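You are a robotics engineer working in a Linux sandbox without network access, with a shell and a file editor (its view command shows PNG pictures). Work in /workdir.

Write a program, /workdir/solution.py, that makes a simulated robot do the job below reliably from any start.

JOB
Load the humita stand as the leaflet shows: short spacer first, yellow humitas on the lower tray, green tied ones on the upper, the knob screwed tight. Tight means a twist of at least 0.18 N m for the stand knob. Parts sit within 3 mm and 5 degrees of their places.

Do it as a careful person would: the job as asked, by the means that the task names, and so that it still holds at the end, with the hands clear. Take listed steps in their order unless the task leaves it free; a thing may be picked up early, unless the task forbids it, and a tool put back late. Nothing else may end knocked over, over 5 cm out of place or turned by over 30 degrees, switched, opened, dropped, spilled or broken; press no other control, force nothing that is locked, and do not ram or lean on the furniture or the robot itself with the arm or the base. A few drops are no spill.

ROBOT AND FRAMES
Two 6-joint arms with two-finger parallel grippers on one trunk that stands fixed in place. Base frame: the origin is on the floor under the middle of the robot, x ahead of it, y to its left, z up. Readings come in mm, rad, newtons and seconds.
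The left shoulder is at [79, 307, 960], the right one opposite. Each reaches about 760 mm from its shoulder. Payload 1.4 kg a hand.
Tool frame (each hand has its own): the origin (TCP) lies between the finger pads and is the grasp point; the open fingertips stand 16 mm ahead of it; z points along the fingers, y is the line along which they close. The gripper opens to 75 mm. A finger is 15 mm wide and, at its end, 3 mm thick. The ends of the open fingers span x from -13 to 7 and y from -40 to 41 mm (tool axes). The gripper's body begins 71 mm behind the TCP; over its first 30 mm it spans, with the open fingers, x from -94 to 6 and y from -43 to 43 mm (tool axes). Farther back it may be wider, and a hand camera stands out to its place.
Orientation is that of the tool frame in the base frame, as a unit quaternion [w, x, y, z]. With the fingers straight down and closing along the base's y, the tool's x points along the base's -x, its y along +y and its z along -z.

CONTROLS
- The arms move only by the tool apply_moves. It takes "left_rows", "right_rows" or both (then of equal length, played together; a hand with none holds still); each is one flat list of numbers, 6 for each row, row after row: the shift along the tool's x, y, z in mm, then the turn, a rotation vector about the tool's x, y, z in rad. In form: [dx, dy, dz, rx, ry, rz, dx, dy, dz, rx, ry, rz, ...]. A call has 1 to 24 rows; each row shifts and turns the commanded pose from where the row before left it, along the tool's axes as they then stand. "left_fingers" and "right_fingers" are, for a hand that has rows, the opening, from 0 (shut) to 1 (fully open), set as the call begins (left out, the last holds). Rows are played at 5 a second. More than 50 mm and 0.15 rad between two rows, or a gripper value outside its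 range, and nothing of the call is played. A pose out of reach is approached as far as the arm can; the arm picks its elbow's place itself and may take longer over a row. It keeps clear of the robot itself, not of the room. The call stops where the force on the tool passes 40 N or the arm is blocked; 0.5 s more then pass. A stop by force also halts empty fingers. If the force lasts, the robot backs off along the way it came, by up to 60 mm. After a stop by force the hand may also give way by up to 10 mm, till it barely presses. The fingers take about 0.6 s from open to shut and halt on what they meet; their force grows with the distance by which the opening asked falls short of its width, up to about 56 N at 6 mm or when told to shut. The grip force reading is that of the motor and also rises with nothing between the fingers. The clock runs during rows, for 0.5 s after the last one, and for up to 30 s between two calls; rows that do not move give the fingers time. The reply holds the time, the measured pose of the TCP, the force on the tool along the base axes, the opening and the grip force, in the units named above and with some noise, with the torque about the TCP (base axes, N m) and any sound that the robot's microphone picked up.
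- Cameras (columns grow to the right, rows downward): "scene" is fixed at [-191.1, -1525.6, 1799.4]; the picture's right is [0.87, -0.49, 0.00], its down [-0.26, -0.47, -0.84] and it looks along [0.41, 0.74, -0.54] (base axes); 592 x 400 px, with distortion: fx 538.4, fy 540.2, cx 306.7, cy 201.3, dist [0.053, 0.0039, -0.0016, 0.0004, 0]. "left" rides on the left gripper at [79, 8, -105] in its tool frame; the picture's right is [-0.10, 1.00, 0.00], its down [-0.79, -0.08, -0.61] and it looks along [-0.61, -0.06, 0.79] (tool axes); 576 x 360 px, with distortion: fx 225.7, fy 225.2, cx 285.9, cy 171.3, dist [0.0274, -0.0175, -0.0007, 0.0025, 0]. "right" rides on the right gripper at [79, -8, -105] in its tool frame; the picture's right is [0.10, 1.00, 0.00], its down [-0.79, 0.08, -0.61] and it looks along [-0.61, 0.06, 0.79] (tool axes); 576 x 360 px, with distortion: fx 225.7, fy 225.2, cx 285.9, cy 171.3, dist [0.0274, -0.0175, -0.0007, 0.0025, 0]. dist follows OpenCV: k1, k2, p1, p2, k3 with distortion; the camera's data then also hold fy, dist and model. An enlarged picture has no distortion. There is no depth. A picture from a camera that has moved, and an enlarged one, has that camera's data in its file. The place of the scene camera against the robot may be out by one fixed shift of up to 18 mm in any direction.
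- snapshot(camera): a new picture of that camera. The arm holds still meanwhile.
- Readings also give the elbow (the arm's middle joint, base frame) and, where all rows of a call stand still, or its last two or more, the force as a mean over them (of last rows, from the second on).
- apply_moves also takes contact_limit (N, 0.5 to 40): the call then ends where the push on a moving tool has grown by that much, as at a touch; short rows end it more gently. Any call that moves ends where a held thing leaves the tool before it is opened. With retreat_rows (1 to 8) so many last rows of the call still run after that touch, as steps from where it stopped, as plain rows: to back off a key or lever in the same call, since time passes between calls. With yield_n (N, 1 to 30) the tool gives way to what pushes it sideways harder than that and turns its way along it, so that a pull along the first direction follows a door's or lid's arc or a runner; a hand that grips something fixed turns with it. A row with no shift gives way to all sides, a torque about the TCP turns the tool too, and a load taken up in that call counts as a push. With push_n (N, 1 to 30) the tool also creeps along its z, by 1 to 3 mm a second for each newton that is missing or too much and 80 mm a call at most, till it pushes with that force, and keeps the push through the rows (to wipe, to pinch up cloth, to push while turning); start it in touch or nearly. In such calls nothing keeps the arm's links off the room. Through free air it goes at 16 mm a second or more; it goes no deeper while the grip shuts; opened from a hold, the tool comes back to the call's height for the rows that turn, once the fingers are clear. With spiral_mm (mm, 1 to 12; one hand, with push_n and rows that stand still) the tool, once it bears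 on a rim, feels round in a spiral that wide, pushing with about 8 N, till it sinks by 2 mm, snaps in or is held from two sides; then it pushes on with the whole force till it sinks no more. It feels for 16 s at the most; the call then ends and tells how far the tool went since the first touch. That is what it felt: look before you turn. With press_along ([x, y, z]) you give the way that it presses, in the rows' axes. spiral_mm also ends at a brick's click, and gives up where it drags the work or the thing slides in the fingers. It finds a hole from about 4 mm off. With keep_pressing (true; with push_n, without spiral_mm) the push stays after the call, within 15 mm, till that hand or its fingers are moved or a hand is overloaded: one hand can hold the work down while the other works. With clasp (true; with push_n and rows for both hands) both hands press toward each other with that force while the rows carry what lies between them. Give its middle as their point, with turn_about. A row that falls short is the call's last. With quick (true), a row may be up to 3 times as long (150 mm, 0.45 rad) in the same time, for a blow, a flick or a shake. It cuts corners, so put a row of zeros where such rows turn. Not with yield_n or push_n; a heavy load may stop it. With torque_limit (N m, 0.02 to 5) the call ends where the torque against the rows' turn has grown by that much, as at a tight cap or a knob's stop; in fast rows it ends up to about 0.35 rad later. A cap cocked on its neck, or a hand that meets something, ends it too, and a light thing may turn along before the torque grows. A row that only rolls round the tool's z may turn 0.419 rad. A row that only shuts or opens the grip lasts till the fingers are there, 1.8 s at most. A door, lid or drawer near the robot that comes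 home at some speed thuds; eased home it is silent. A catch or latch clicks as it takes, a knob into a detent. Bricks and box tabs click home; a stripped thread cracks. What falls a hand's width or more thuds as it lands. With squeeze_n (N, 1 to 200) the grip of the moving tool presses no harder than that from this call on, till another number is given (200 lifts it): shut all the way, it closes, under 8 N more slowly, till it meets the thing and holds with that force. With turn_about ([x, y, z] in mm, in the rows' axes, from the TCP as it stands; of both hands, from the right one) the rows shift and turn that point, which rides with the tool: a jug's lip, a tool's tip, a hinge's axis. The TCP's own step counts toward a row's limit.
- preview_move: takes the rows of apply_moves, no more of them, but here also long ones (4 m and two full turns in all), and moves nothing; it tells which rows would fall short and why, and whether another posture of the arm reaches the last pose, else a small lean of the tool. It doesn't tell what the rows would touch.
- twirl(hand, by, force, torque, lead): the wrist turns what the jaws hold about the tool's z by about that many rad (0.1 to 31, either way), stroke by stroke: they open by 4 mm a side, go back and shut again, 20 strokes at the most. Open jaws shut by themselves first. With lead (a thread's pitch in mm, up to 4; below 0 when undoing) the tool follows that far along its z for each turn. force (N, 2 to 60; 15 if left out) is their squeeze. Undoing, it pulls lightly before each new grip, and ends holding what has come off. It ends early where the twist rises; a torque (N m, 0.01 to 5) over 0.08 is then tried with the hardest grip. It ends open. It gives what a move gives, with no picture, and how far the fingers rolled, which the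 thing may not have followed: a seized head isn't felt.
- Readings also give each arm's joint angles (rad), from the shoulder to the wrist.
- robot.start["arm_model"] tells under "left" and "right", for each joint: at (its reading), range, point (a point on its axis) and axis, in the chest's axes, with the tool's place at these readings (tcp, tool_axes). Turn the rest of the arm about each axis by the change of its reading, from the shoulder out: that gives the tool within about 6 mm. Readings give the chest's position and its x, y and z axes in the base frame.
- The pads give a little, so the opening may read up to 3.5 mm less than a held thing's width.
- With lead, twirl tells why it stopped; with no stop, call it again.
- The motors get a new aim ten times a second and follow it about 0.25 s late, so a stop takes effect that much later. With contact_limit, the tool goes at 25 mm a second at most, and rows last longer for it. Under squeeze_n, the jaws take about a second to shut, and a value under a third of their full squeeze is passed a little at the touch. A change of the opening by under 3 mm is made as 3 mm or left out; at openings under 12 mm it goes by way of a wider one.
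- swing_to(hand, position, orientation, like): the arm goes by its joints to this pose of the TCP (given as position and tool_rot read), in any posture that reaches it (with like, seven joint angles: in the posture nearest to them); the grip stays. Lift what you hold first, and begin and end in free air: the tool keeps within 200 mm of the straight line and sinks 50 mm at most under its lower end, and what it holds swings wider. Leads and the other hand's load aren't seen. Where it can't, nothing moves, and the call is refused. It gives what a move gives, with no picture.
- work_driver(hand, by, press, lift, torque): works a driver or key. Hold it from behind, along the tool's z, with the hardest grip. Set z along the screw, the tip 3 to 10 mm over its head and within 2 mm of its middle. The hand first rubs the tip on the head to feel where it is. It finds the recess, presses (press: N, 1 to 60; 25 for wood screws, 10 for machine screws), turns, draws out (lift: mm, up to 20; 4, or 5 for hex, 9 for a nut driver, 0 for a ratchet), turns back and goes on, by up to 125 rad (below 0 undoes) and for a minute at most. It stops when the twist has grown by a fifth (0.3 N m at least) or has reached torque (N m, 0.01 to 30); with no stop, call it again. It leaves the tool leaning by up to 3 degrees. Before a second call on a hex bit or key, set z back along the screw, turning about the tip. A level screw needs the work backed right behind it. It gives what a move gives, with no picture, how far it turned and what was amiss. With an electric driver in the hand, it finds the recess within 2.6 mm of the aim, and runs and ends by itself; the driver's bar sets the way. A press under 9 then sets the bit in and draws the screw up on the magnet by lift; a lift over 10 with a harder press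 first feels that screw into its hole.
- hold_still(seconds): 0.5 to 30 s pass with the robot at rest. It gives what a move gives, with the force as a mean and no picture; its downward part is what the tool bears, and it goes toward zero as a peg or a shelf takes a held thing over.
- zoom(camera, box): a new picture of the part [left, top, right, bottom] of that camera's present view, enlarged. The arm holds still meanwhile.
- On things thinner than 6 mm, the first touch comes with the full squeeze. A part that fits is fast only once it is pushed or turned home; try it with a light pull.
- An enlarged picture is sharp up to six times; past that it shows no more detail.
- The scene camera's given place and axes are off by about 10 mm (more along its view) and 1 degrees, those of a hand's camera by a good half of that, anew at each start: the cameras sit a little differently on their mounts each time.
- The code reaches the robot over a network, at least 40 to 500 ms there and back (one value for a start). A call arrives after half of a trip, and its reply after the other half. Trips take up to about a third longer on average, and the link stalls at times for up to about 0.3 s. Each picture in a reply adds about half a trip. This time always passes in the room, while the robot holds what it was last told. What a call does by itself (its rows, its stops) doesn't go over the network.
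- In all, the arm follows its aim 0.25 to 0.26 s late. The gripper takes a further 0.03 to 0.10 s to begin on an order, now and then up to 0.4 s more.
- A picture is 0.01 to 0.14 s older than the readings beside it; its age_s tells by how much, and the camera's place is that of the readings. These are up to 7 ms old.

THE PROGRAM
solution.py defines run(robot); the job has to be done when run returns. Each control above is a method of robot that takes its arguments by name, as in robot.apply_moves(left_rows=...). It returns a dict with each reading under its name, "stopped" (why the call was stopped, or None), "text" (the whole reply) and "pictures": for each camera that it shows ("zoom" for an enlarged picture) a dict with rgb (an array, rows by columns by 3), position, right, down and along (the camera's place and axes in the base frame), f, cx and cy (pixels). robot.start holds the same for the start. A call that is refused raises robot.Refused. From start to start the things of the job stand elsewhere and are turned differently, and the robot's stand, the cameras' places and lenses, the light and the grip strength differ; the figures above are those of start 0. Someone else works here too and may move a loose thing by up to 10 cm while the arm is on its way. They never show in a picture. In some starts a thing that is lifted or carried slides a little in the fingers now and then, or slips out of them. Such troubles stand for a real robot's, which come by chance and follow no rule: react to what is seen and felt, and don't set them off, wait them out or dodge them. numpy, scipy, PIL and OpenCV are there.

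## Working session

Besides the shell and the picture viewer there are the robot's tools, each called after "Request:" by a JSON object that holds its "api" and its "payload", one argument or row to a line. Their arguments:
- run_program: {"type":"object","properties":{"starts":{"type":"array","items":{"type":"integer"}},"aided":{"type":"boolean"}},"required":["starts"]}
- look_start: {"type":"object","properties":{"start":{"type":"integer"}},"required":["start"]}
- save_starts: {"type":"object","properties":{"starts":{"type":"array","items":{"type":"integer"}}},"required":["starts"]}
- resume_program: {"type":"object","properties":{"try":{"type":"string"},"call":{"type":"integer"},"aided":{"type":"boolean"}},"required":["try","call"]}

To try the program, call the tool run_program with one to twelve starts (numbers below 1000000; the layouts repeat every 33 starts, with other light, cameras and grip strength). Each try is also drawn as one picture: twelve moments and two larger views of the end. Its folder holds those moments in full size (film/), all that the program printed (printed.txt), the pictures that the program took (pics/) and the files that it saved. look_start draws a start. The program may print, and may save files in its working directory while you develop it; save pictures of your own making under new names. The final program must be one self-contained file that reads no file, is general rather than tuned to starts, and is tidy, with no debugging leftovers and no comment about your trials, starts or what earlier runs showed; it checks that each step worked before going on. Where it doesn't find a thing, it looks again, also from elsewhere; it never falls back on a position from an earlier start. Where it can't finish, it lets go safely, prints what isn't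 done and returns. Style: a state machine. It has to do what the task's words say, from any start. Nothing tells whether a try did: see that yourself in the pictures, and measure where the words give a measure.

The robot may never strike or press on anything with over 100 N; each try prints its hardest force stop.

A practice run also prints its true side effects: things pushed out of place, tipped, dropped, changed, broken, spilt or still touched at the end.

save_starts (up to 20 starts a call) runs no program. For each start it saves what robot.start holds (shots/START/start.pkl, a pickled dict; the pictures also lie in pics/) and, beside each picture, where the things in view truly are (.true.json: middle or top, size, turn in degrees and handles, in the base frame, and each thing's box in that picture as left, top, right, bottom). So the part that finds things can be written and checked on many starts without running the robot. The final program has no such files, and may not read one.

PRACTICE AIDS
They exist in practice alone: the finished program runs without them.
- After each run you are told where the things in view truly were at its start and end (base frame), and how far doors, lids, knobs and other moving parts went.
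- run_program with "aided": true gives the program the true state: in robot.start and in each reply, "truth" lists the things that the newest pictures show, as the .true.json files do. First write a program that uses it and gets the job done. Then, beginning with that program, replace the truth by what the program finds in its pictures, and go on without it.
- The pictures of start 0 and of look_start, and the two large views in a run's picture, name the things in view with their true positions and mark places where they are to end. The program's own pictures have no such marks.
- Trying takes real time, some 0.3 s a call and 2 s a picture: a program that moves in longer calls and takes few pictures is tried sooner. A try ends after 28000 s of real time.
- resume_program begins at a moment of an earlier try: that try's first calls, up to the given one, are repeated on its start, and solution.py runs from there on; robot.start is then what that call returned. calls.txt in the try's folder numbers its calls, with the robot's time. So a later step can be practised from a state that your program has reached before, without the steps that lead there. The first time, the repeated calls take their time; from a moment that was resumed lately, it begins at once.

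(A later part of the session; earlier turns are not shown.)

```bash
cd /workdir && cat src/p6*
```

```text
# ---------------------------------------------------------------- planning

# Width between the fingers, height of their lowest corner, squeeze, weight, preferred tilt.
Grip = collections.namedtuple('Grip', 'width corner squeeze weight tilt')
GRIPS = {'foot': Grip(10, 96, 60, 9.5, 40), 'tray': Grip(27, 9, 60, 3.1, 42),
         'short spacer': Grip(24, 5, 30, 0.4, 42), 'long spacer': Grip(24, 13, 30, 0.6, 25),
         'knob': Grip(35, 15, 30, 0.3, 25),
         'yellow humita': Grip(44, 7.5, 4.5, 0.8, 10), 'green humita': Grip(44, 7.5, 4.5, 0.8, 10)}
# The leaflet's order, with the height at which each part sits on the stand.
STEPS = [('short spacer', 14.0), ('tray', 36.0), ('yellow humita', 36.0 + TRAY_FLOOR), ('long spacer', 66.0),
         ('tray', 102.0), ('green humita', 102.0 + TRAY_FLOOR), ('knob', 132.0)]
OVER_FENCES = 13.0      # height of the fingers' lowest corner for a thing on a tray
THREAD_PITCH, THREAD_LENGTH = 1.25, 7.5
KNOB_FACE = deg(36)     # from one flat of the knob's head to the next
NEVER = 1000.0
TRAYS_APART = 252.0     # from here on, one tray can pass another
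Transfer = collections.namedtuple('Transfer', 'cost arm thing grasp target')
Sweep = collections.namedtuple('Sweep', 'cost arm thing target path')


def level(T):
    return upright(T[0, 3], T[1, 3], T[2, 3], yaw_of(T))


def turns(kind):
    """The turns about the vertical that leave such a thing looking the same."""
    count = 2 if kind in HUMITAS else 4 if kind in ('foot', 'tray') else 24
    return spin(2, np.arange(count) * 2 * np.pi / count)


def lean(grasp):
    """How far the fingers lean from the vertical of the thing that they hold."""
    return np.arctan2(-grasp[..., 2, 0], -grasp[..., 2, 2])


def lane(a, b, radius):
    """The prism that a disc sweeps on its way between two places."""
    return (*(a + b) / 2, heading(b - a), norm(b - a) / 2, 0, radius, 0)


def over_rod(seat):
    """The pose at which a part that is to sit here waits above the rod's tip."""
    return shift(z=TABLE + ROD_TOP + 7 - seat[..., 2, 3]) @ seat


def release_pose(kind, seat, grasp):
    """How far a part can be lowered on the rod before the rod's tip nears the hand's body."""
    tilt = lean(grasp)
    free = (64 - 5 * np.abs(np.sin(tilt))) / np.maximum(np.cos(tilt), 0.1)
    pinch = grasp[..., 2, :3] @ PINCH + grasp[..., 2, 3]
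    return shift(z=np.maximum(0, TABLE + ROD_TOP - free - pinch - seat[..., 2, 3])) @ seat


def reach_cost(arm, T):
    """How awkward tool poses are for an arm."""
    q = arm.cal.joints(T)
    room = np.delete(np.minimum(q - Q_MIN, Q_MAX - q), 2, -1).min(-1)
    elbow, body = q[..., 2], body_gap(arm.side, q)
    return (np.maximum(0, 1.0 - elbow) ** 2 * 4 + np.maximum(0, Q_MIN[2] + 0.05 - elbow) * 25
            + np.maximum(0, 0.2 - room) ** 2 * 15 + 0.15 * q[..., 4] ** 2 + 0.05 * q[..., 5] ** 2
            + np.maximum(0, 25 - body) ** 2 / 200
            + NEVER * ((room < 0.02) | (elbow < 0.38) | (elbow > Q_MAX[2] - 0.1) | (body < 8)))


def crowding_cost(world, arm, T, opening):
    """How near the arm comes to other things, at these tool poses and on its way down to them."""
    spheres = arm_spheres(arm.side, T, opening)
    flat = [TABLE_PRISM] + [t.prisms()[0] for t in world.of('board', 'tray', 'foot')]
    flat = [p for p in flat if p[6] < max(T[..., 2, 3].min(), TABLE + 12)]
    tall = [p for p in world.prisms() if p not in flat + BODY_PRISMS]
    ends = (hand_spheres(arm.side, opening)[:, 2] > -15).nonzero()[0]
    tips, rest = sphere_gap(spheres[..., ends, :], flat), sphere_gap(np.delete(spheres, ends, -2), flat)
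    others = np.minimum(sphere_gap(spheres, tall), rest)
    return np.maximum(0, 14 - others) ** 2 / 60 + NEVER * ((others < world.margin) | (tips < 0.5))


def openings(kind):
    """Openings for taking a thing: the usual one and a close one."""
    return GRIPS[kind].width + 20, GRIPS[kind].width + 9


def grasp_of(kind, azimuth, tilt):
    """The tool's pose in a thing's frame, with the fingers' lowest corner at the height that suits the thing."""
    height = GRIPS[kind].corner + 7 * np.cos(tilt) + np.where(tilt > 0, 8, -12) * np.sin(tilt)
    return shift(z=height) @ pointing(azimuth, tilt) @ shift(*-PINCH)


def grasps(world, arm, thing):
    """The grasps by which an arm can take a thing from where it is, with their costs."""
    if thing.grasp is not None:
        held = [thing.grasp] if arm.held is thing else []
        return np.reshape(held, (-1, 4, 4)), np.zeros(len(held))
    grip, frame = GRIPS[thing.kind], level(thing.pose)
    count = 2 if thing.kind in HUMITAS else 24
    azimuth, tilt, extra = grid(np.arange(count) * 2 * np.pi / count,
                                deg(np.arange(-20, 71 if thing.kind == 'foot' else 61, 5)),
                                [0, 3.5] if thing.on_table else [max(0, OVER_FENCES - grip.corner)])
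    options = shift(z=extra) @ grasp_of(thing.kind, azimuth, tilt)
    cost = reach_cost(arm, frame @ options) + ((tilt - deg(grip.tilt)) / deg(35)) ** 2 * 0.5 + 0.15 * extra
    for T in arm.failures:
        apart = inv(T) @ frame @ options
        cost += 1.5 * ((norm(apart[:, :3, 3], axis=1) < 20) & (norm(turn_of(apart), axis=1) < deg(13)))
    if thing.kind == 'foot':
        cost += 0.8 * np.abs(wrap(azimuth, np.pi / 2))
    options, cost = options[cost < NEVER], cost[cost < NEVER]
    if len(cost):
        others = world.changed([thing])
        wide, close = (crowding_cost(others, arm, frame @ options, opening) for opening in openings(thing.kind))
        cost += np.minimum(wide, close + 0.7)
    return options[cost < NEVER], cost[cost < NEVER]


def best_placing(world, arm, thing, options, cost, targets, on_rod=False):
    """The cheapest of these grasps together with one of the target poses, or None."""
    targets = (np.reshape(targets, (-1, 1, 4, 4)) @ turns(thing.kind)).reshape(-1, 4, 4)
    which, where = grid(np.arange(len(options)), np.arange(len(targets)))
    toward = (targets[where, :3, :3] @ options[which, :3, 1:2])[..., 0]
    ahead = np.cross(targets[where, :3, 3] - shoulder(arm.side), toward)[:, 2] > -150
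    which, where = which[ahead], where[ahead]
    if not len(which):
        return None
    low = high = targets[where]
    if on_rod:
        low, high = release_pose(thing.kind, low, options[which]), over_rod(low)
    else:
        high = shift(z=15) @ low
    cost = cost[which] + np.maximum(reach_cost(arm, low @ options[which]), reach_cost(arm, high @ options[which]))
    order = np.argsort(cost)[:150]
    order = order[cost[order] < NEVER]
    if not len(order):
        return None
    stack = [t for t in world.of('foot', 'tray', *SPACERS) if on_rod and norm(t.xy - targets[0, :2, 3]) < 10]
    cost = cost[order] + crowding_cost(world.changed([thing] + stack), arm,
                                       shift(z=4) @ low[order] @ options[which[order]], openings(thing.kind)[1])
    best = order[cost.argmin()]
    return Transfer(cost.min(), arm, thing, options[which[best]], targets[where[best]]) if cost.min() < NEVER else None


def widest_turn(world, arm, centre, grasp):
    """The longest clockwise turn that an arm can give the knob with this grasp, as its first and last yaw."""
    yaws = deg(np.arange(360, -360, -4.0))
    poses = centre @ spin(2, yaws) @ grasp
    q = arm.cal.joints(poses)
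    room = np.delete(np.minimum(q - Q_MIN, Q_MAX - q), 2, -1).min(-1)
    good = ((room > 0.1) & (q[:, 2] > 0.7) & (body_gap(arm.side, q) > 20)
            & (world.clearance(arm, poses, 56, without=world.of('knob', 'foot')) > 8))
    run = max((list(run) for ok, run in itertools.groupby(range(len(yaws)), good.__getitem__) if ok),
              key=len, default=[len(yaws) // 2])
    return yaws[run[0]], yaws[run[-1]]


def knob_strokes(world, arms, centre):
    """The arm and grasp that turn the knob best, the yaw at which a stroke begins, and how far it goes."""
    options = []
    for arm, tilt in itertools.product(arms, np.arange(5, 51, 5)):
        grasp = grasp_of('knob', 0.0, deg(tilt))
        first, last = widest_turn(world, arm, centre, grasp)
        stroke = min(4, (first - last + 0.01) // KNOB_FACE) * KNOB_FACE
        merit = stroke + 0.1 * min(first - last - stroke, 0.7) - 0.006 * abs(tilt - GRIPS['knob'].tilt)
        options.append((merit, arm, grasp, (first + last + stroke) / 2, stroke))
    best = max(options, key=lambda option: option[0])
    if not best[-1]:
        raise Trouble('no arm can turn the knob')
    return best[1:]


def grasp_cost(world, arms, thing):
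    return min(grasps(world, arm, thing)[1].min(initial=NEVER) for arm in arms)


def best_grasp(world, arms, thing):
    """The arm and grasp that take a thing most easily, or None."""
    holds = [(cost, arm, grasp) for arm in arms for grasp, cost in zip(*grasps(world, arm, thing))]
    return min(holds, key=lambda hold: hold[0])[1:] if holds else None


def cheapest(transfers):
    return min(filter(None, transfers), key=lambda t: t.cost, default=None)


def direct(world, arms, thing, targets, on_rod=False):
    """The best way to bring a thing to one of the targets in one go, or None."""
    return cheapest(best_placing(world, arm, thing, *grasps(world, arm, thing), targets, on_rod) for arm in arms)


def free_places(world, thing, keep_out):
    """Poses at which a thing could be put down, with the room round each."""
    yaws = deg(np.arange(0, 180, 15)) if thing.kind in HUMITAS else [0.0]
    x, y, yaw = grid(np.arange(200, world.back, 15.0), np.arange(-660, 661, 15.0), yaws)
    near = np.hypot(x - 60, np.abs(y) - 300)
    keep = (near > 230) & (near < 640) & (world.inside_table(np.c_[x, y]) > 30)
    places = upright(x[keep], y[keep], TABLE, yaw[keep])
    rim = apply(places, thing.rim()[::2])
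    solid = [p for t in world.things if t is not thing and t.kind != 'board' for p in t.prisms()[:1]]
    room = np.minimum(side_gaps(rim, solid + keep_out).min(1), world.inside_table(rim).min(1) + 5)
    room = np.minimum(room, side_gaps(places[:, :2, 3], solid + keep_out))
    boards = side_gaps(rim, [b.prisms()[0] for b in world.of('board')] + BODY_PRISMS)
    on_board = boards.max(1) < (2 if thing.kind in HUMITAS else -5)
    places[on_board, 2, 3] += 6
    if thing.kind in SPACERS:       # they mirror the wood, and hardly show on it
        room[on_board] = np.minimum(room[on_board], 15)
    good = (room > 14) & (on_board | (boards.min(1) > 7))
    return places[good], room[good]


def set_aside(world, arms, thing, keep_out, onward):
    """The best way to put a thing down elsewhere; onward(thing) is the cost of going on from there."""
    places, room = free_places(world, thing, keep_out)
    holds = {arm: grasps(world, arm, thing) for arm in arms}
    found = []
    for first, second in itertools.product([arm for arm in arms if len(holds[arm][1])], arms):
        guess = np.maximum(0, 35 - room) / 15 + norm(places[:, :2, 3] - thing.xy, axis=1) / 500
        for arm in (first, second):
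            way = places[:, :2, 3] - shoulder(arm.side)[:2]
            askew = wrap(yaw_of(places) - heading(way), np.pi) * (thing.kind in HUMITAS)
            guess += np.maximum(0, norm(way, axis=1) + 70 * askew ** 2 - 480) ** 2 / 6000 + 0.2 * askew ** 2
        for _ in range(6):
            if not len(guess) or guess.min() > 12:
                break
            k = guess.argmin()
            transfer = best_placing(world, first, thing, *holds[first], places[k])
            if transfer:
                cost = transfer.cost + max(0, 35 - room[k]) / 15 + norm(places[k, :2, 3] - thing.xy) / 500
                found.append(transfer._replace(cost=cost + onward(Thing(thing.kind, transfer.target))))
            guess[norm(places[:, :2, 3] - places[k, :2, 3], axis=1) < 40] = NEVER
    best = cheapest(found)
    return best if best and best.cost < NEVER else None


def remoteness(xy):
    return min(norm(xy - shoulder(side)[:2]) for side in SIGN)


def sweep(world, arm, thing, sense, tilt, roll):
    """How the lower finger of the open, rolled hand can push a far round thing sideways and ever more inward."""
    xy, path, turn, centre = thing.xy, [], 0.0, shoulder(arm.side)
    hand = shift(y=-12 * sense, z=10) @ pointing(0, tilt) @ spin(2, sense * roll) @ shift(-7, 38.5 * sense, -16)
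    solid = [t.prisms()[0] for t in world.things if t is not thing]
    run_up = shift(*centre) @ spin(2, -0.02 * sense) @ shift(*-centre)
    while remoteness(xy) > 670 and len(path) < 25 and (not path or side_gaps(xy, solid) > 36):
        turns = np.clip(turn + deg(np.arange(5 if path else 25, -3, -0.5)), 0, deg(35))
        frames = upright(*xy, TABLE, heading(xy - centre[:2]) + sense * turns)
        poses = frames @ shift(x=np.minimum(1.5 + 23 * turns, 9)) @ hand
        good = (arm.cal.joints(poses)[:, 2] > 0.42) & (world.clearance(arm, poses, 75, [thing]) > 6)
        if not path:
            good &= world.clearance(arm, run_up @ poses, 75, [thing]) > 6
        if not good.any():
            break
        k = good.argmax()
        path += [poses[k]] if path else [run_up @ poses[k], poses[k]]
        turn, xy = turns[k], xy + 6 * sense * frames[k, :2, 1]
    return Sweep(DETOUR + (remoteness(xy) - 664) / 20, arm, thing, upright(*xy, TABLE), np.array(path))


def best_sweep(world, arms, thing, least):
    """The sweep that brings a thing nearest, or None if none gains the least distance that is asked."""
    best = cheapest(sweep(world, arm, thing, *way) for arm in arms
                    for way in itertools.product((1, -1), deg([64, 70, 76]), deg([55, 75])))
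    return best if remoteness(best.target[:2, 3]) < remoteness(thing.xy) - least else None


DETOUR = 3.0        # what one more transfer is worth


class Plan:
    """Chooses each next transfer for a stand that is to be loaded at a given spot."""

    def __init__(self, world, arms, spot):
        self.world, self.arms, self.spot = world, arms, spot

    def step(self):
        """The index of the leaflet's step that is due; one past the last when all parts are on."""
        needed = collections.Counter()
        for k, (kind, _) in enumerate(STEPS):
            needed[kind] += 4 if kind in HUMITAS else 1
            if sum(t.fitted for t in self.world.of(kind)) < needed[kind]:
                return k
        return len(STEPS)

    def due(self):
        """The kind of part that is to go on next, or None."""
        return STEPS[self.step()][0] if self.step() < len(STEPS) else None

    def targets(self, kind):
        """The free places on the stand for the next thing of this kind."""
        trays = sorted((t for t in self.world.of('tray') if t.fitted), key=lambda t: t.pose[2, 3])
        height = [z for k, z in STEPS if k == kind][len(trays) if kind == 'tray' else 0]
        if kind not in HUMITAS:
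            return np.array([self.spot @ shift(z=height)])
        tier = HUMITAS.index(kind)
        tray = level(trays[tier].pose) if tier < len(trays) else self.spot @ shift(z=height - TRAY_FLOOR)
        return np.array([T for T in tray @ POCKETS
                         if all(norm(t.xy - T[:2, 3]) > 30 for t in self.world.of(kind) if t.fitted)])

    def world_for(self, kind):
        """The world with as much of the stand as will be there when such a thing is due."""
        stand = [Thing('foot', self.spot)]
        if kind not in ('short spacer', 'tray'):
            stand.append(Thing('tray', self.spot @ shift(z=116 if kind in ('green humita', 'knob') else 52)))
        return self.world.changed(self.world.on_stand(), stand)

    def keep_out(self, kind):
        """Where such a thing may not lie: at the stand's spot, and on the foot's way there."""
        return [(*self.spot[:2, 3], 0, 0, 0, 85 if kind == 'short spacer' else 125, 0)] + [
            lane(foot.xy, self.spot[:2, 3], 80) for foot in self.world.loose('foot')]

    def onward(self, thing, source):
        """The cost of taking a thing from its place to the stand, when its turn has come."""
        holds = [(arm, *grasps(self.world_for(thing.kind).changed([source]), arm, thing)) for arm in self.arms]
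        costs = []
        for target in self.targets(thing.kind):
            transfer = cheapest(best_placing(World(back=self.world.back), arm, thing, options, cost, target,
                                             thing.kind not in HUMITAS) for arm, options, cost in holds)
            costs.append(transfer.cost if transfer else NEVER)
        if any(len(cost) for _, _, cost in holds) and min(costs) >= NEVER:
            return 3 * DETOUR
        return min(costs)

    def aside(self, thing, keep_out=(), helps=lambda moved: True):
        return set_aside(self.world, self.arms, thing, self.keep_out(thing.kind) + list(keep_out),
                         lambda moved: self.onward(moved, thing) if helps(moved) else NEVER)

    def in_the_way(self):
        """Things that lie where the stand will be, or that could not be taken once it is there."""
        found = []
        for thing in self.world.loose(*SMALL):
            if side_gaps(apply(thing.pose, thing.rim()), self.keep_out(thing.kind)).min() < 5:
                found.append(thing)
            else:
                alone = self.world_for(thing.kind).changed(self.world.loose(*SMALL))
                now = self.world.changed(self.world.loose(*SMALL))
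                if grasp_cost(alone, self.arms, thing) > grasp_cost(now, self.arms, thing) + 2 * DETOUR:
                    found.append(thing)
        return sorted(found, key=lambda t: t.xy[0])

    def clearing(self, things):
        """A way to set one of these things aside, or None."""
        return next(filter(None, map(self.aside, things)), None)

    def within_reach(self, thing, without=(), plus=()):
        return grasp_cost(self.world.changed(without, plus), self.arms, thing) < NEVER

    def too_far(self):
        """The spacers and the knob, as far as no hand gets to them with some reach to spare."""
        return [t for t in self.world.loose(*SPACERS, 'knob')
                if remoteness(t.xy) > 680 and grasp_cost(World(back=self.world.back), self.arms, t) > DETOUR]

    def unblock(self, things):
        """Set aside a neighbour that keeps the hand from one of these things."""
        for thing in things:
            neighbours = [t for t in self.world.loose(*SMALL) if t is not thing and norm(t.xy - thing.xy) < 260]
            if self.within_reach(thing) or not self.within_reach(thing, neighbours):
                continue
            for group in itertools.chain(*(itertools.combinations(neighbours, count) for count in (1, 2))):
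                if self.within_reach(thing, group):
                    transfer = cheapest(self.aside(t, [(*thing.xy, 0, 0, 0, 200, 0)],
                                                   lambda moved: self.within_reach(thing, group, [moved]))
                                        for t in group)
                    if transfer:
                        return transfer
        raise Trouble('no way to move the ' + things[0].kind)

    def bring(self, things, targets):
        """The next transfer that brings one of these things to a target, and whether it gets there."""
        kind = things[0].kind
        on_rod = kind not in HUMITAS
        best = cheapest(direct(self.world, self.arms, t, targets, on_rod) for t in things)
        if best and best.cost < 2 * DETOUR:
            return best, True

        def onward(thing, source):
            transfer = direct(self.world.changed([source]), self.arms, thing, targets, on_rod)
            return transfer.cost if transfer else NEVER

        relay = cheapest(set_aside(self.world, self.arms, t, self.keep_out(kind), lambda moved: onward(moved, t))
                         for t in things)
        if best and (not relay or best.cost < relay.cost + DETOUR):
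            return best, True
        return relay or self.unblock(things), False

    def placing_foot(self):
        """The next transfer toward having the foot at its spot, and whether it is that last one."""
        things = self.in_the_way()
        if things:
            return self.clearing(things) or self.unblock(things), False
        foot, = self.world.of('foot')
        transfer = direct(self.world, self.arms, foot, self.spot)
        return (transfer, True) if transfer else (self.unblock([foot]), False)

    def loading(self):
        """The next transfer toward the leaflet's step that is due, and whether it ends on the stand."""
        kind = self.due()
        targets, things = self.targets(kind), self.world.loose(kind)
        for thing in self.world.loose(*SMALL):
            if not thing.on_table and thing.kind == kind:
                return self.bring([thing], targets[norm(targets[:, :2, 3] - thing.xy, axis=1).argmin()])
            if not thing.on_table:
                return self.aside(thing) or self.unblock([thing]), False
        if not things:
            raise Trouble('cannot find the ' + kind)
        away = [min(norm(T[:3, 3] - shoulder(arm.side)) for arm in self.arms) for T in targets]
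        if kind == 'tray':
            beneath = [t for t in things if norm(t.xy - self.spot[:2, 3]) < TRAYS_APART]
            barring = [min(things, key=lambda t: norm(t.xy - far.xy)) for far in self.too_far()]
            things = beneath or barring or things
        return self.bring(things, targets[np.argmax(away)])

    def next(self):
        """What is to be done next, and whether a part gets to its place by that."""
        drawing = cheapest(best_sweep(self.world, self.arms, t, 25 if self.due() == 'short spacer' != t.kind else 6)
                           for t in self.too_far())
        errand = drawing or self.due() == 'tray' and not self.world.top_tray() and self.clearing(self.in_the_way())
        if errand:
            return errand, False
        return self.placing_foot() if self.world.loose('foot') else self.loading()


def rehearse(world, arms, spot, limit):
    """The cost of the whole job with the stand at this spot, as far as it stays under a limit."""
    world = World([copy.copy(t) for t in world.things], world.back, world.corners)
    plan, total = Plan(world, arms, spot), 0.0
    if not world.loose('foot'):
        world.move_stand(spot)
    try:
        while total < limit and plan.due():
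            transfer, arrives = plan.next()
            transfer.thing.pose, transfer.thing.fitted = transfer.target, arrives
            total += transfer.cost + DETOUR
    except Trouble:
        pass
    return NEVER - plan.step() if plan.due() else total


def stand_spots(world, arms):
    """Spots for the stand, the most promising first."""
    x, y = grid(np.arange(250, world.back, 8.0), np.arange(-640, 641, 8.0))
    xy = np.c_[x, y]
    away = np.array([norm(xy - shoulder(arm.side)[:2], axis=1) for arm in arms])
    trays = np.sort(np.array([norm(xy - t.xy, axis=1) for t in world.of('tray')]), 0)
    good = (world.inside_table(xy) > 80) & (trays[0] > 205) & (trays[1] > 255) & (away.min(0) < 600)
    xy, away = xy[good], away[:, good]
    ways = np.linspace(xy, world.of('foot')[0].xy, 12, endpoint=False)
    good = side_gaps(ways, [t.prisms()[0] for t in world.of('board', 'tray')]).min(0) > 78
    xy, away, ways = xy[good], away[:, good], ways[:, good]
    guess = (np.maximum(0, away.min(0) - 440) ** 2 + np.maximum(0, 400 - away.min(0)) ** 2) / 900
    for thing in world.of(*SMALL, 'tray'):
        far = np.array([norm(thing.xy - shoulder(arm.side)[:2]) for arm in arms])[:, None]
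        limits = (580, 540) if thing.kind in HUMITAS else (700, 630)
        relayed = ((far > limits[0]) | (away > limits[1])).all(0)
        apart = side_gaps(ways, thing.prisms()[:1])
        blocking = ((apart[0] < 130) | (apart.min(0) < 85)) & (thing.kind != 'tray')
        guess += (relayed | blocking) * DETOUR * (4 if thing.kind == 'tray' else 1.5)
    for thing in Plan(world, arms, None).too_far():
        lanes = [lane(shoulder(side)[:2], thing.xy, 0) for side in SIGN]
        guess += np.maximum(0, 110 - side_gaps(xy, [min(lanes, key=lambda prism: prism[3])])) / 3
    while len(guess) and guess.min() < NEVER:
        k = guess.argmin()
        bearings = np.array([heading(xy[k] - shoulder(arm.side)[:2]) for arm in arms])
        share = np.exp(-np.maximum(0, away[:, k] - away[:, k].min()) / 60)
        yield upright(*xy[k], TABLE, np.angle((share * np.exp(4j * bearings)).sum()) / 4 + np.pi / 4)
        guess[norm(xy - xy[k], axis=1) < 45] = NEVER


def choose_spot(world, arms):
    best, least = None, NEVER + 1
    for count, spot in enumerate(itertools.islice(stand_spots(world, arms), 12)):
        if count > 3 and least < NEVER / 2:
            break
        cost = rehearse(world, arms, spot, min(least, 130))
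        if cost < least:
            best, least = spot, cost
    if best is None:
        raise Trouble('no room for the stand')
    return best
```

```bash
cd /workdir && cat src/p8*
```

```text
# ---------------------------------------------------------------- taking and placing things

# Where a part is tried, one place after the other, till the rod's tip enters it.
PROBES = np.vstack([np.zeros(3), ring(3.3, 0, 6), ring(6.2, 0, 12)])
SHOULDER_PROBES = np.vstack([np.zeros(3), ring(2.3, 0, 6)[[0, 2, 4, 1, 3, 5]]])


class Screwing:
    """Keeps track of the knob on its thread: long strokes while it runs free, small steps at the end."""

    TWIST = 0.27        # N m above that of the running knob, at which it is left

    def __init__(self, gap):
        self.way = gap / THREAD_PITCH * 2 * np.pi       # the turn that should bring it down
        self.turned, self.free, self.wary = 0.0, [0.1], False
        self.seated = None      # how far it had turned when it met the hub
        self.tight = False

    def height(self):
        return max(0.0, self.way - self.turned) * THREAD_PITCH / (2 * np.pi)

    def hopeful(self):
        return self.turned < self.way + 4 * np.pi

    def step(self):
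        """How far the knob may go before the twist is read again."""
        if self.seated:
            return deg(4)
        return deg(12) if self.wary else max(deg(12), self.way - deg(130) - self.turned)

    def note(self, step, torque, stopped):
        """Take in a step and the torque at its end."""
        self.turned += step
        twist = torque - np.median(self.free)
        self.wary = bool(stopped)
        if self.seated:
            self.tight = twist > self.TWIST * (0.7 if self.turned > self.seated + deg(70) else 1)
            self.seated = self.seated if twist > 0.04 else None
        elif twist > 0.08:
            self.seated = self.turned
        elif not stopped:
            self.free.append(torque)


class Hands:
    """Everything that is done with the grippers."""

    def __init__(self, cell, eyes):
        self.cell, self.eyes, self.world = cell, eyes, cell.world

    def rise(self, arm, height, speed=70, wait=0):
        arm.glide(self.world.raised(arm, arm.tool, arm.tool[2, 3] + height), speed, wait)

    def approach(self, arm, thing, grasp):
        """Bring the open hand over a thing, and make sure that it is still there."""
        world, (wide, close) = self.world, openings(thing.kind)
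        for _ in range(2):
            self.eyes.locate(arm, thing, wide)
            T = level(thing.pose) @ grasp
            costs = [crowding_cost(world.changed([thing]), arm, T, opening) for opening in (wide, close)]
            hover = world.raised(arm, T, T[2, 3] + thing.height - GRIPS[thing.kind].corner + 14)
            self.cell.hover(arm, hover, wide if costs[0] < costs[1] + 0.7 else close)
            if not thing.on_table and self.eyes.sight_top_tray(arm):
                break
            seen = self.eyes.remeasure(arm, thing, 5.0)
            if seen is not None:
                thing.pose = seen if thing.kind == 'tray' else shift(*(seen - thing.pose)[:2, 3] / 2) @ thing.pose
                break

    def take(self, arm, thing, grasp, squeeze=None):
        """Close the hand on a thing."""
        grip = GRIPS[thing.kind]
        self.approach(arm, thing, grasp)
        frame, opening = level(thing.pose), arm.opening
        for T in shift(z=[0, 3, 6]) @ frame @ grasp:
            arm.glide(T, 50, wait=1)
            arm.settle(T, level=1.5, height=1.2, turn=deg(1.5), point=PINCH)
            if arm.miss(T, PINCH) > 5:
                raise Trouble('the hand does not get to the ' + thing.kind)
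            arm.rest(2, opening=0, squeeze_n=squeeze or grip.squeeze)
            if arm.width < grip.width + 5:
                break
            arm.rest(2, opening=max(opening, min(75, arm.width + 6)))
        else:
            raise Trouble('the fingers do not close on the ' + thing.kind)
        across = arm.tool[:3, 1]
        frame[:2, 3] -= across[:2] * apply(inv(arm.tool), frame[:3, 3] + (grip.corner + 8) * UP)[1]
        if thing.kind in HUMITAS + ('foot',):
            frame = frame @ spin(2, wrap(heading(across) - yaw_of(frame), np.pi / 2))
        thing.grasp = inv(frame) @ arm.tool
        arm.held, arm.weight = thing, grip.weight
        arm.check_hold()

    def lift(self, arm):
        """Lift the held thing; a tray is first drawn out from under the stand."""
        for tray in self.world.of('tray'):
            away = np.r_[arm.held.xy - tray.xy, 0]
            if tray.fitted and arm.held.kind == 'tray' and norm(away) < TRAYS_APART - 5:
                arm.glide(shift(z=9) @ arm.tool, 30, wait=1)
                arm.glide(shift(*away * (TRAYS_APART / norm(away) - 1)) @ arm.tool, 50, wait=1)
        self.rise(arm, 25, 50, wait=2)
        self.eyes.inspect(arm)

    def let_go(self, arm, at, rise):
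        """Open the fingers and lift the hand off what it held."""
        arm.rest(2, opening=openings(arm.held.kind)[1] + 2)
        thing = arm.part_with()
        if thing.kind == 'foot':
            self.world.move_stand(at)
        thing.pose = at
        self.rise(arm, rise)

    def slide(self, arm, target):
        """Slide the held foot over the table, bearing most of its weight."""
        foot = arm.held
        arm.glide(arm.tool, wait=2)
        for attempt in range(4):
            now = arm.tool @ inv(foot.grasp)
            way = (target - now)[:3, 3] * (1, 1, 0)
            if norm(way) < 3 and abs(wrap(yaw_of(target) - yaw_of(now))) < deg(5):
                break
            arm.push = way / norm(way) * (0.6 + 0.5 * attempt)
            arm.glide(target @ foot.grasp, 45, wait=1)
        self.leave_foot(arm)

    def leave_foot(self, arm):
        arm.weight, arm.push = 0.0, np.zeros(3)
        arm.glide(arm.tool, wait=2)
        at = arm.tool @ inv(arm.held.grasp)
        self.let_go(arm, upright(*at[:2, 3], TABLE, yaw_of(at)), 65)

    def draw_in(self, arm, thing):
        """Sweep a far thing nearer."""
        self.eyes.locate(arm, thing, 75)
        stroke = best_sweep(self.world, [arm], thing, 2)
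        if not stroke:
            raise Trouble('no room to draw the %s nearer' % thing.kind)
        self.cell.hover(arm, self.world.raised(arm, stroke.path[0], stroke.path[0][2, 3] + 45))
        arm.follow(arm.through(shift(z=[25, 10, 0]) @ stroke.path[0]), 40, wait=1)
        arm.settle(stroke.path[0], level=4, height=2, turn=deg(2), point=PINCH, tries=3)
        arm.follow(arm.through(stroke.path), 35, wait=1)
        thing.pose = stroke.target
        arm.follow(arm.through(shift(z=[0, 15, 50]) @ arm.tool @ shift(x=-12, z=-8)), 50)

    def carry(self, arm, target, height):
        """Bring the held thing to some height over a target."""
        T = target @ arm.held.grasp
        self.cell.hover(arm, self.world.raised(arm, T, T[2, 3] + height, 0))
        self.eyes.inspect(arm)

    def set_down(self, arm, target):
        """Lower the held thing to a target on the table beneath it, and let go."""
        thing = arm.held
        T = shift(z=4 if thing.kind in HUMITAS else 1.2) @ target @ thing.grasp
        arm.glide(shift(z=6) @ T, 50, wait=1)
        arm.glide(T, 30, wait=1)
        arm.settle(T, 3.0, 1.5, point=apply(inv(thing.grasp), (0, 0, 5)))
        if thing.kind == 'tray':
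            arm.weight = 0.0
            arm.glide(shift(z=-1.5) @ arm.tool, 20, wait=1)
        self.leave(arm, target[2, 3])

    def leave(self, arm, z):
        """Let the held thing come to rest at a height, and lift the hand clear of it."""
        at, kind = arm.tool @ inv(arm.held.grasp), arm.held.kind
        self.let_go(arm, upright(*at[:2, 3], z, yaw_of(at)), arm.held.height - GRIPS[kind].corner + 14)

    def put(self, arm, target):
        """Put the held thing down on the table."""
        way = (arm.tool @ inv(arm.held.grasp) - target)[:3, 3]
        if norm(way[:2]) > 15 or way[2] > 40:
            self.carry(arm, target, 30)
        self.set_down(arm, target)

    def lay(self, arm, pocket):
        """Lay the held humita in a pocket of the top tray, looking at the tray anew after each step down."""
        tray, humita = self.world.top_tray(), arm.held
        self.carry(arm, tray.pose @ pocket, 36)
        centre = apply(inv(humita.grasp), (0, 0, 5))
        ahead = np.sign(humita.grasp[1, 1]) * (1.1 - 1.7 * lean(humita.grasp))      # it lands so far beyond its place

        def aim(height):
            return shift(z=height) @ tray.pose @ pocket @ shift(x=-ahead) @ humita.grasp

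        self.eyes.sight_top_tray(arm)
        arm.glide(aim(13), 50, wait=1)
        self.eyes.sight_top_tray(arm)
        arm.settle(aim(13), level=1.3, height=2.5, point=centre, tries=3)
        arm.glide(aim(4), 30, wait=1)
        for _ in range(3):
            arm.settle(aim(4), level=0.9, height=2.0, point=centre, tries=4)
            if not self.eyes.sight_top_tray(arm) or arm.miss(aim(4), centre, axes=2) < 1.0:
                break
        floor = (tray.pose @ pocket)[2, 3]
        if (arm.tool @ inv(humita.grasp))[2, 3] > floor + 12:
            raise Trouble('the %s does not go down into its pocket' % humita.kind)
        self.leave(arm, floor)

    def sink(self, arm, seat, z, slack):
        """Lower the held part along the rod to a height, pressing lightly if need be. True if it got there."""
        for force in (0.0, 2.0):
            arm.push = -force * UP
            arm.glide(shift(z=z - seat[2, 3]) @ seat @ arm.held.grasp, 25, wait=1)
            arm.push = np.zeros(3)
            if (arm.tool @ inv(arm.held.grasp))[2, 3] < z + slack:
                return True
        return False

    def find_tip(self, arm, seat):
        """Lower the held part over the rod's tip, feeling round for it. Returns the seat as it was felt."""
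        thing = arm.held
        depth, slack = (8.5, 5.0) if thing.kind == 'knob' else (12.0, 6.0)
        self.carry(arm, over_rod(seat), 6)
        for probe in shift(*PROBES.T) @ seat:
            above = over_rod(probe) @ thing.grasp
            arm.glide(above, 30, wait=1)
            arm.settle(above, level=0.7, height=3, turn=deg(0.7), point=inv(thing.grasp)[:3, 3])
            if self.sink(arm, probe, TABLE + ROD_TOP - depth, slack):
                return probe
            arm.glide(above, 30)
        raise Trouble('the %s does not go over the rod' % thing.kind)

    def rub(self, arm, seat, azimuth):
        """Push the held part slowly to and fro across the rod, bearing on it lightly and turning it a little."""
        height, commands = (arm.tool @ inv(arm.held.grasp))[2, 3] - 6, []
        for a, yaw in zip(azimuth + deg([0, 180, 60, 240, 120, 300]), deg([3, -3, 6, -6, 9, 0])):
            q = arm.cal.joints(shift(z=height - seat[2, 3]) @ seat @ spin(2, yaw) @ arm.held.grasp)
            for force in (0.8, 1.8, 2.8, 2.8):
                arm.push = np.array([force * np.cos(a), force * np.sin(a), -0.4])
                commands.append(q + arm.sag(q))
        arm.push = np.zeros(3)
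        arm.send(commands + [q + arm.sag(q)], 1)

    def pass_shoulder(self, arm, seat):
        """Get the held part from the round stud onto the square rod. Returns the seat as it was felt."""
        for k, probe in enumerate(shift(*SHOULDER_PROBES.T) @ seat):
            if k:
                arm.glide(shift(z=TABLE + 137 - seat[2, 3]) @ probe @ arm.held.grasp, 25, wait=1)
            if self.sink(arm, probe, TABLE + 118, 5.0):
                return probe
            self.rub(arm, probe, deg(30) * k)
            if self.sink(arm, probe, TABLE + 118, 5.0):
                return probe
        return None

    def thread(self, arm, seat):
        """Lower the held spacer or tray down the rod."""
        thing = arm.held
        felt = self.pass_shoulder(arm, self.find_tip(arm, seat))
        end = release_pose(thing.kind, shift(z=1.5) @ seat, thing.grasp)[2, 3]
        for z in [z for z in TABLE + np.array([95, 70]) if z > end + 6] + [end] if felt is not None else ():
            felt = shift(*(arm.tool @ inv(thing.grasp) - felt)[:2, 3] / 2) @ felt
            if not self.sink(arm, felt, z, 5.0):
                self.rub(arm, felt, 0.0)
                if not self.sink(arm, felt, z, 7.0):
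                    felt = None
                    break
        if felt is None:
            arm.glide(over_rod(seat) @ thing.grasp, 25)
            raise Trouble('the %s sticks on the rod' % thing.kind)
        self.let_go(arm, seat, TABLE + ROD_TOP + 25 - arm.tool[2, 3])

    def turn_tray(self, arm, tray, grasp, yaw):
        """Take the top tray by its hub, and turn it in its play on the rod to a yaw."""
        self.take(arm, tray, grasp, 15)
        arm.part_with()
        for attempt in range(3):
            seen = self.eyes.sight_top_tray(arm)
            miss, hub = wrap(yaw - yaw_of(tray.pose), np.pi / 2), shift(*tray.pose[:3, 3])
            if attempt and not seen or abs(miss) < deg(0.4):
                break
            T = hub @ spin(2, miss) @ inv(hub) @ arm.tool
            arm.glide(T, 25, wait=1)
            arm.settle(T, level=1.5, height=2.5, turn=deg(0.5), point=PINCH, tries=2)
        arm.rest(3, opening=openings('tray')[1] + 2)
        self.rise(arm, TABLE + ROD_TOP + 25 - arm.tool[2, 3])

    def roll(self, arm, centre, grasp, start, end, speed=200, wait=0, **options):
        """Swing the hand round the knob's axis. Returns why it was stopped, or None."""
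        yaws = np.linspace(start, end, int(abs(end - start) / deg(4)) + 2)[1:]
        return arm.follow(arm.through(centre @ spin(2, yaws) @ grasp), speed, wait, **options)

    def start_knob(self, arm, seat):
        """Set the held knob on the stud, and give it a first turn."""
        first, last = widest_turn(self.world, arm, over_rod(seat), arm.held.grasp)
        last = max(last, first - 4 * KNOB_FACE)
        felt = self.find_tip(arm, seat @ spin(2, first)) @ spin(2, -first)
        arm.push = -2.0 * UP
        self.roll(arm, felt @ shift(z=THREAD_LENGTH), arm.held.grasp, first, last, 150)
        arm.push = np.zeros(3)
        arm.glide(arm.tool, wait=1)
        self.let_go(arm, seat @ shift(z=THREAD_LENGTH), 35)

    def screw(self, arm, centre, grasp, first, stroke, gap):
        """Turn the knob clockwise, stroke by stroke, till it is tight; gap is how high it stands now."""
        wide, screwing = openings('knob')[0], Screwing(gap)
        start = centre @ shift(z=gap) @ spin(2, first) @ grasp
        self.cell.hover(arm, self.world.raised(arm, start, start[2, 3] + 30), wide)
        arm.glide(start, 50, wait=2)
        while screwing.hopeful():
            arm.rest(2, opening=0, squeeze_n=32)
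            if abs(arm.width - GRIPS['knob'].width) > 4:
                raise Trouble('the knob is not between the fingers')
            yaw = first
            while yaw > first - stroke + 0.01 and not screwing.tight:
                step, quick = min(screwing.step(), yaw - first + stroke), screwing.step() > deg(20)
                arm.push = -2.0 * UP * (screwing.turned < 2 * np.pi)
                stopped = self.roll(arm, centre @ shift(z=screwing.height()), grasp, yaw, yaw - step,
                                    *(220, 0) if quick else (120, 2), **({'torque_limit': 0.25} if quick else {}))
                arm.push = np.zeros(3)
                step = wrap(yaw - yaw_of(arm.tool @ inv(grasp))) if stopped else step
                screwing.note(step, arm.moment[2], stopped)
                yaw -= step
            here = centre @ shift(z=screwing.height())
            if screwing.seated:
                self.roll(arm, here, grasp, yaw, yaw + deg(2.5), 100)
            arm.rest(2, opening=wide)
            if screwing.tight:
                break
            self.roll(arm, here, grasp, yaw, first, 250, 1)
        self.rise(arm, 35)
        if not screwing.tight:
            raise Trouble('the knob does not get tight')

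    def withdraw(self, arm, places):
        """Get the hand free. What it holds goes to the first of the places that it gets to, or else straight down."""
        arm.push = np.zeros(3)
        if not arm.held:
            arm.rest(2, opening=min(75, max(arm.opening, arm.width + 12)))
            return self.rise(arm, 50)
        if arm.held.kind == 'foot':
            return self.leave_foot(arm)
        for place in places:
            try:
                return self.put(arm, place)
            except Trouble:
                if not arm.held:
                    raise
        at = arm.tool @ inv(arm.held.grasp)
        z = self.world.support(arm.held.kind, at)[0]
        arm.follow(arm.through(shift(z=np.linspace(0, z + 2 - at[2, 3], 12)) @ arm.tool), 40, wait=2)
        return self.leave(arm, z)
```

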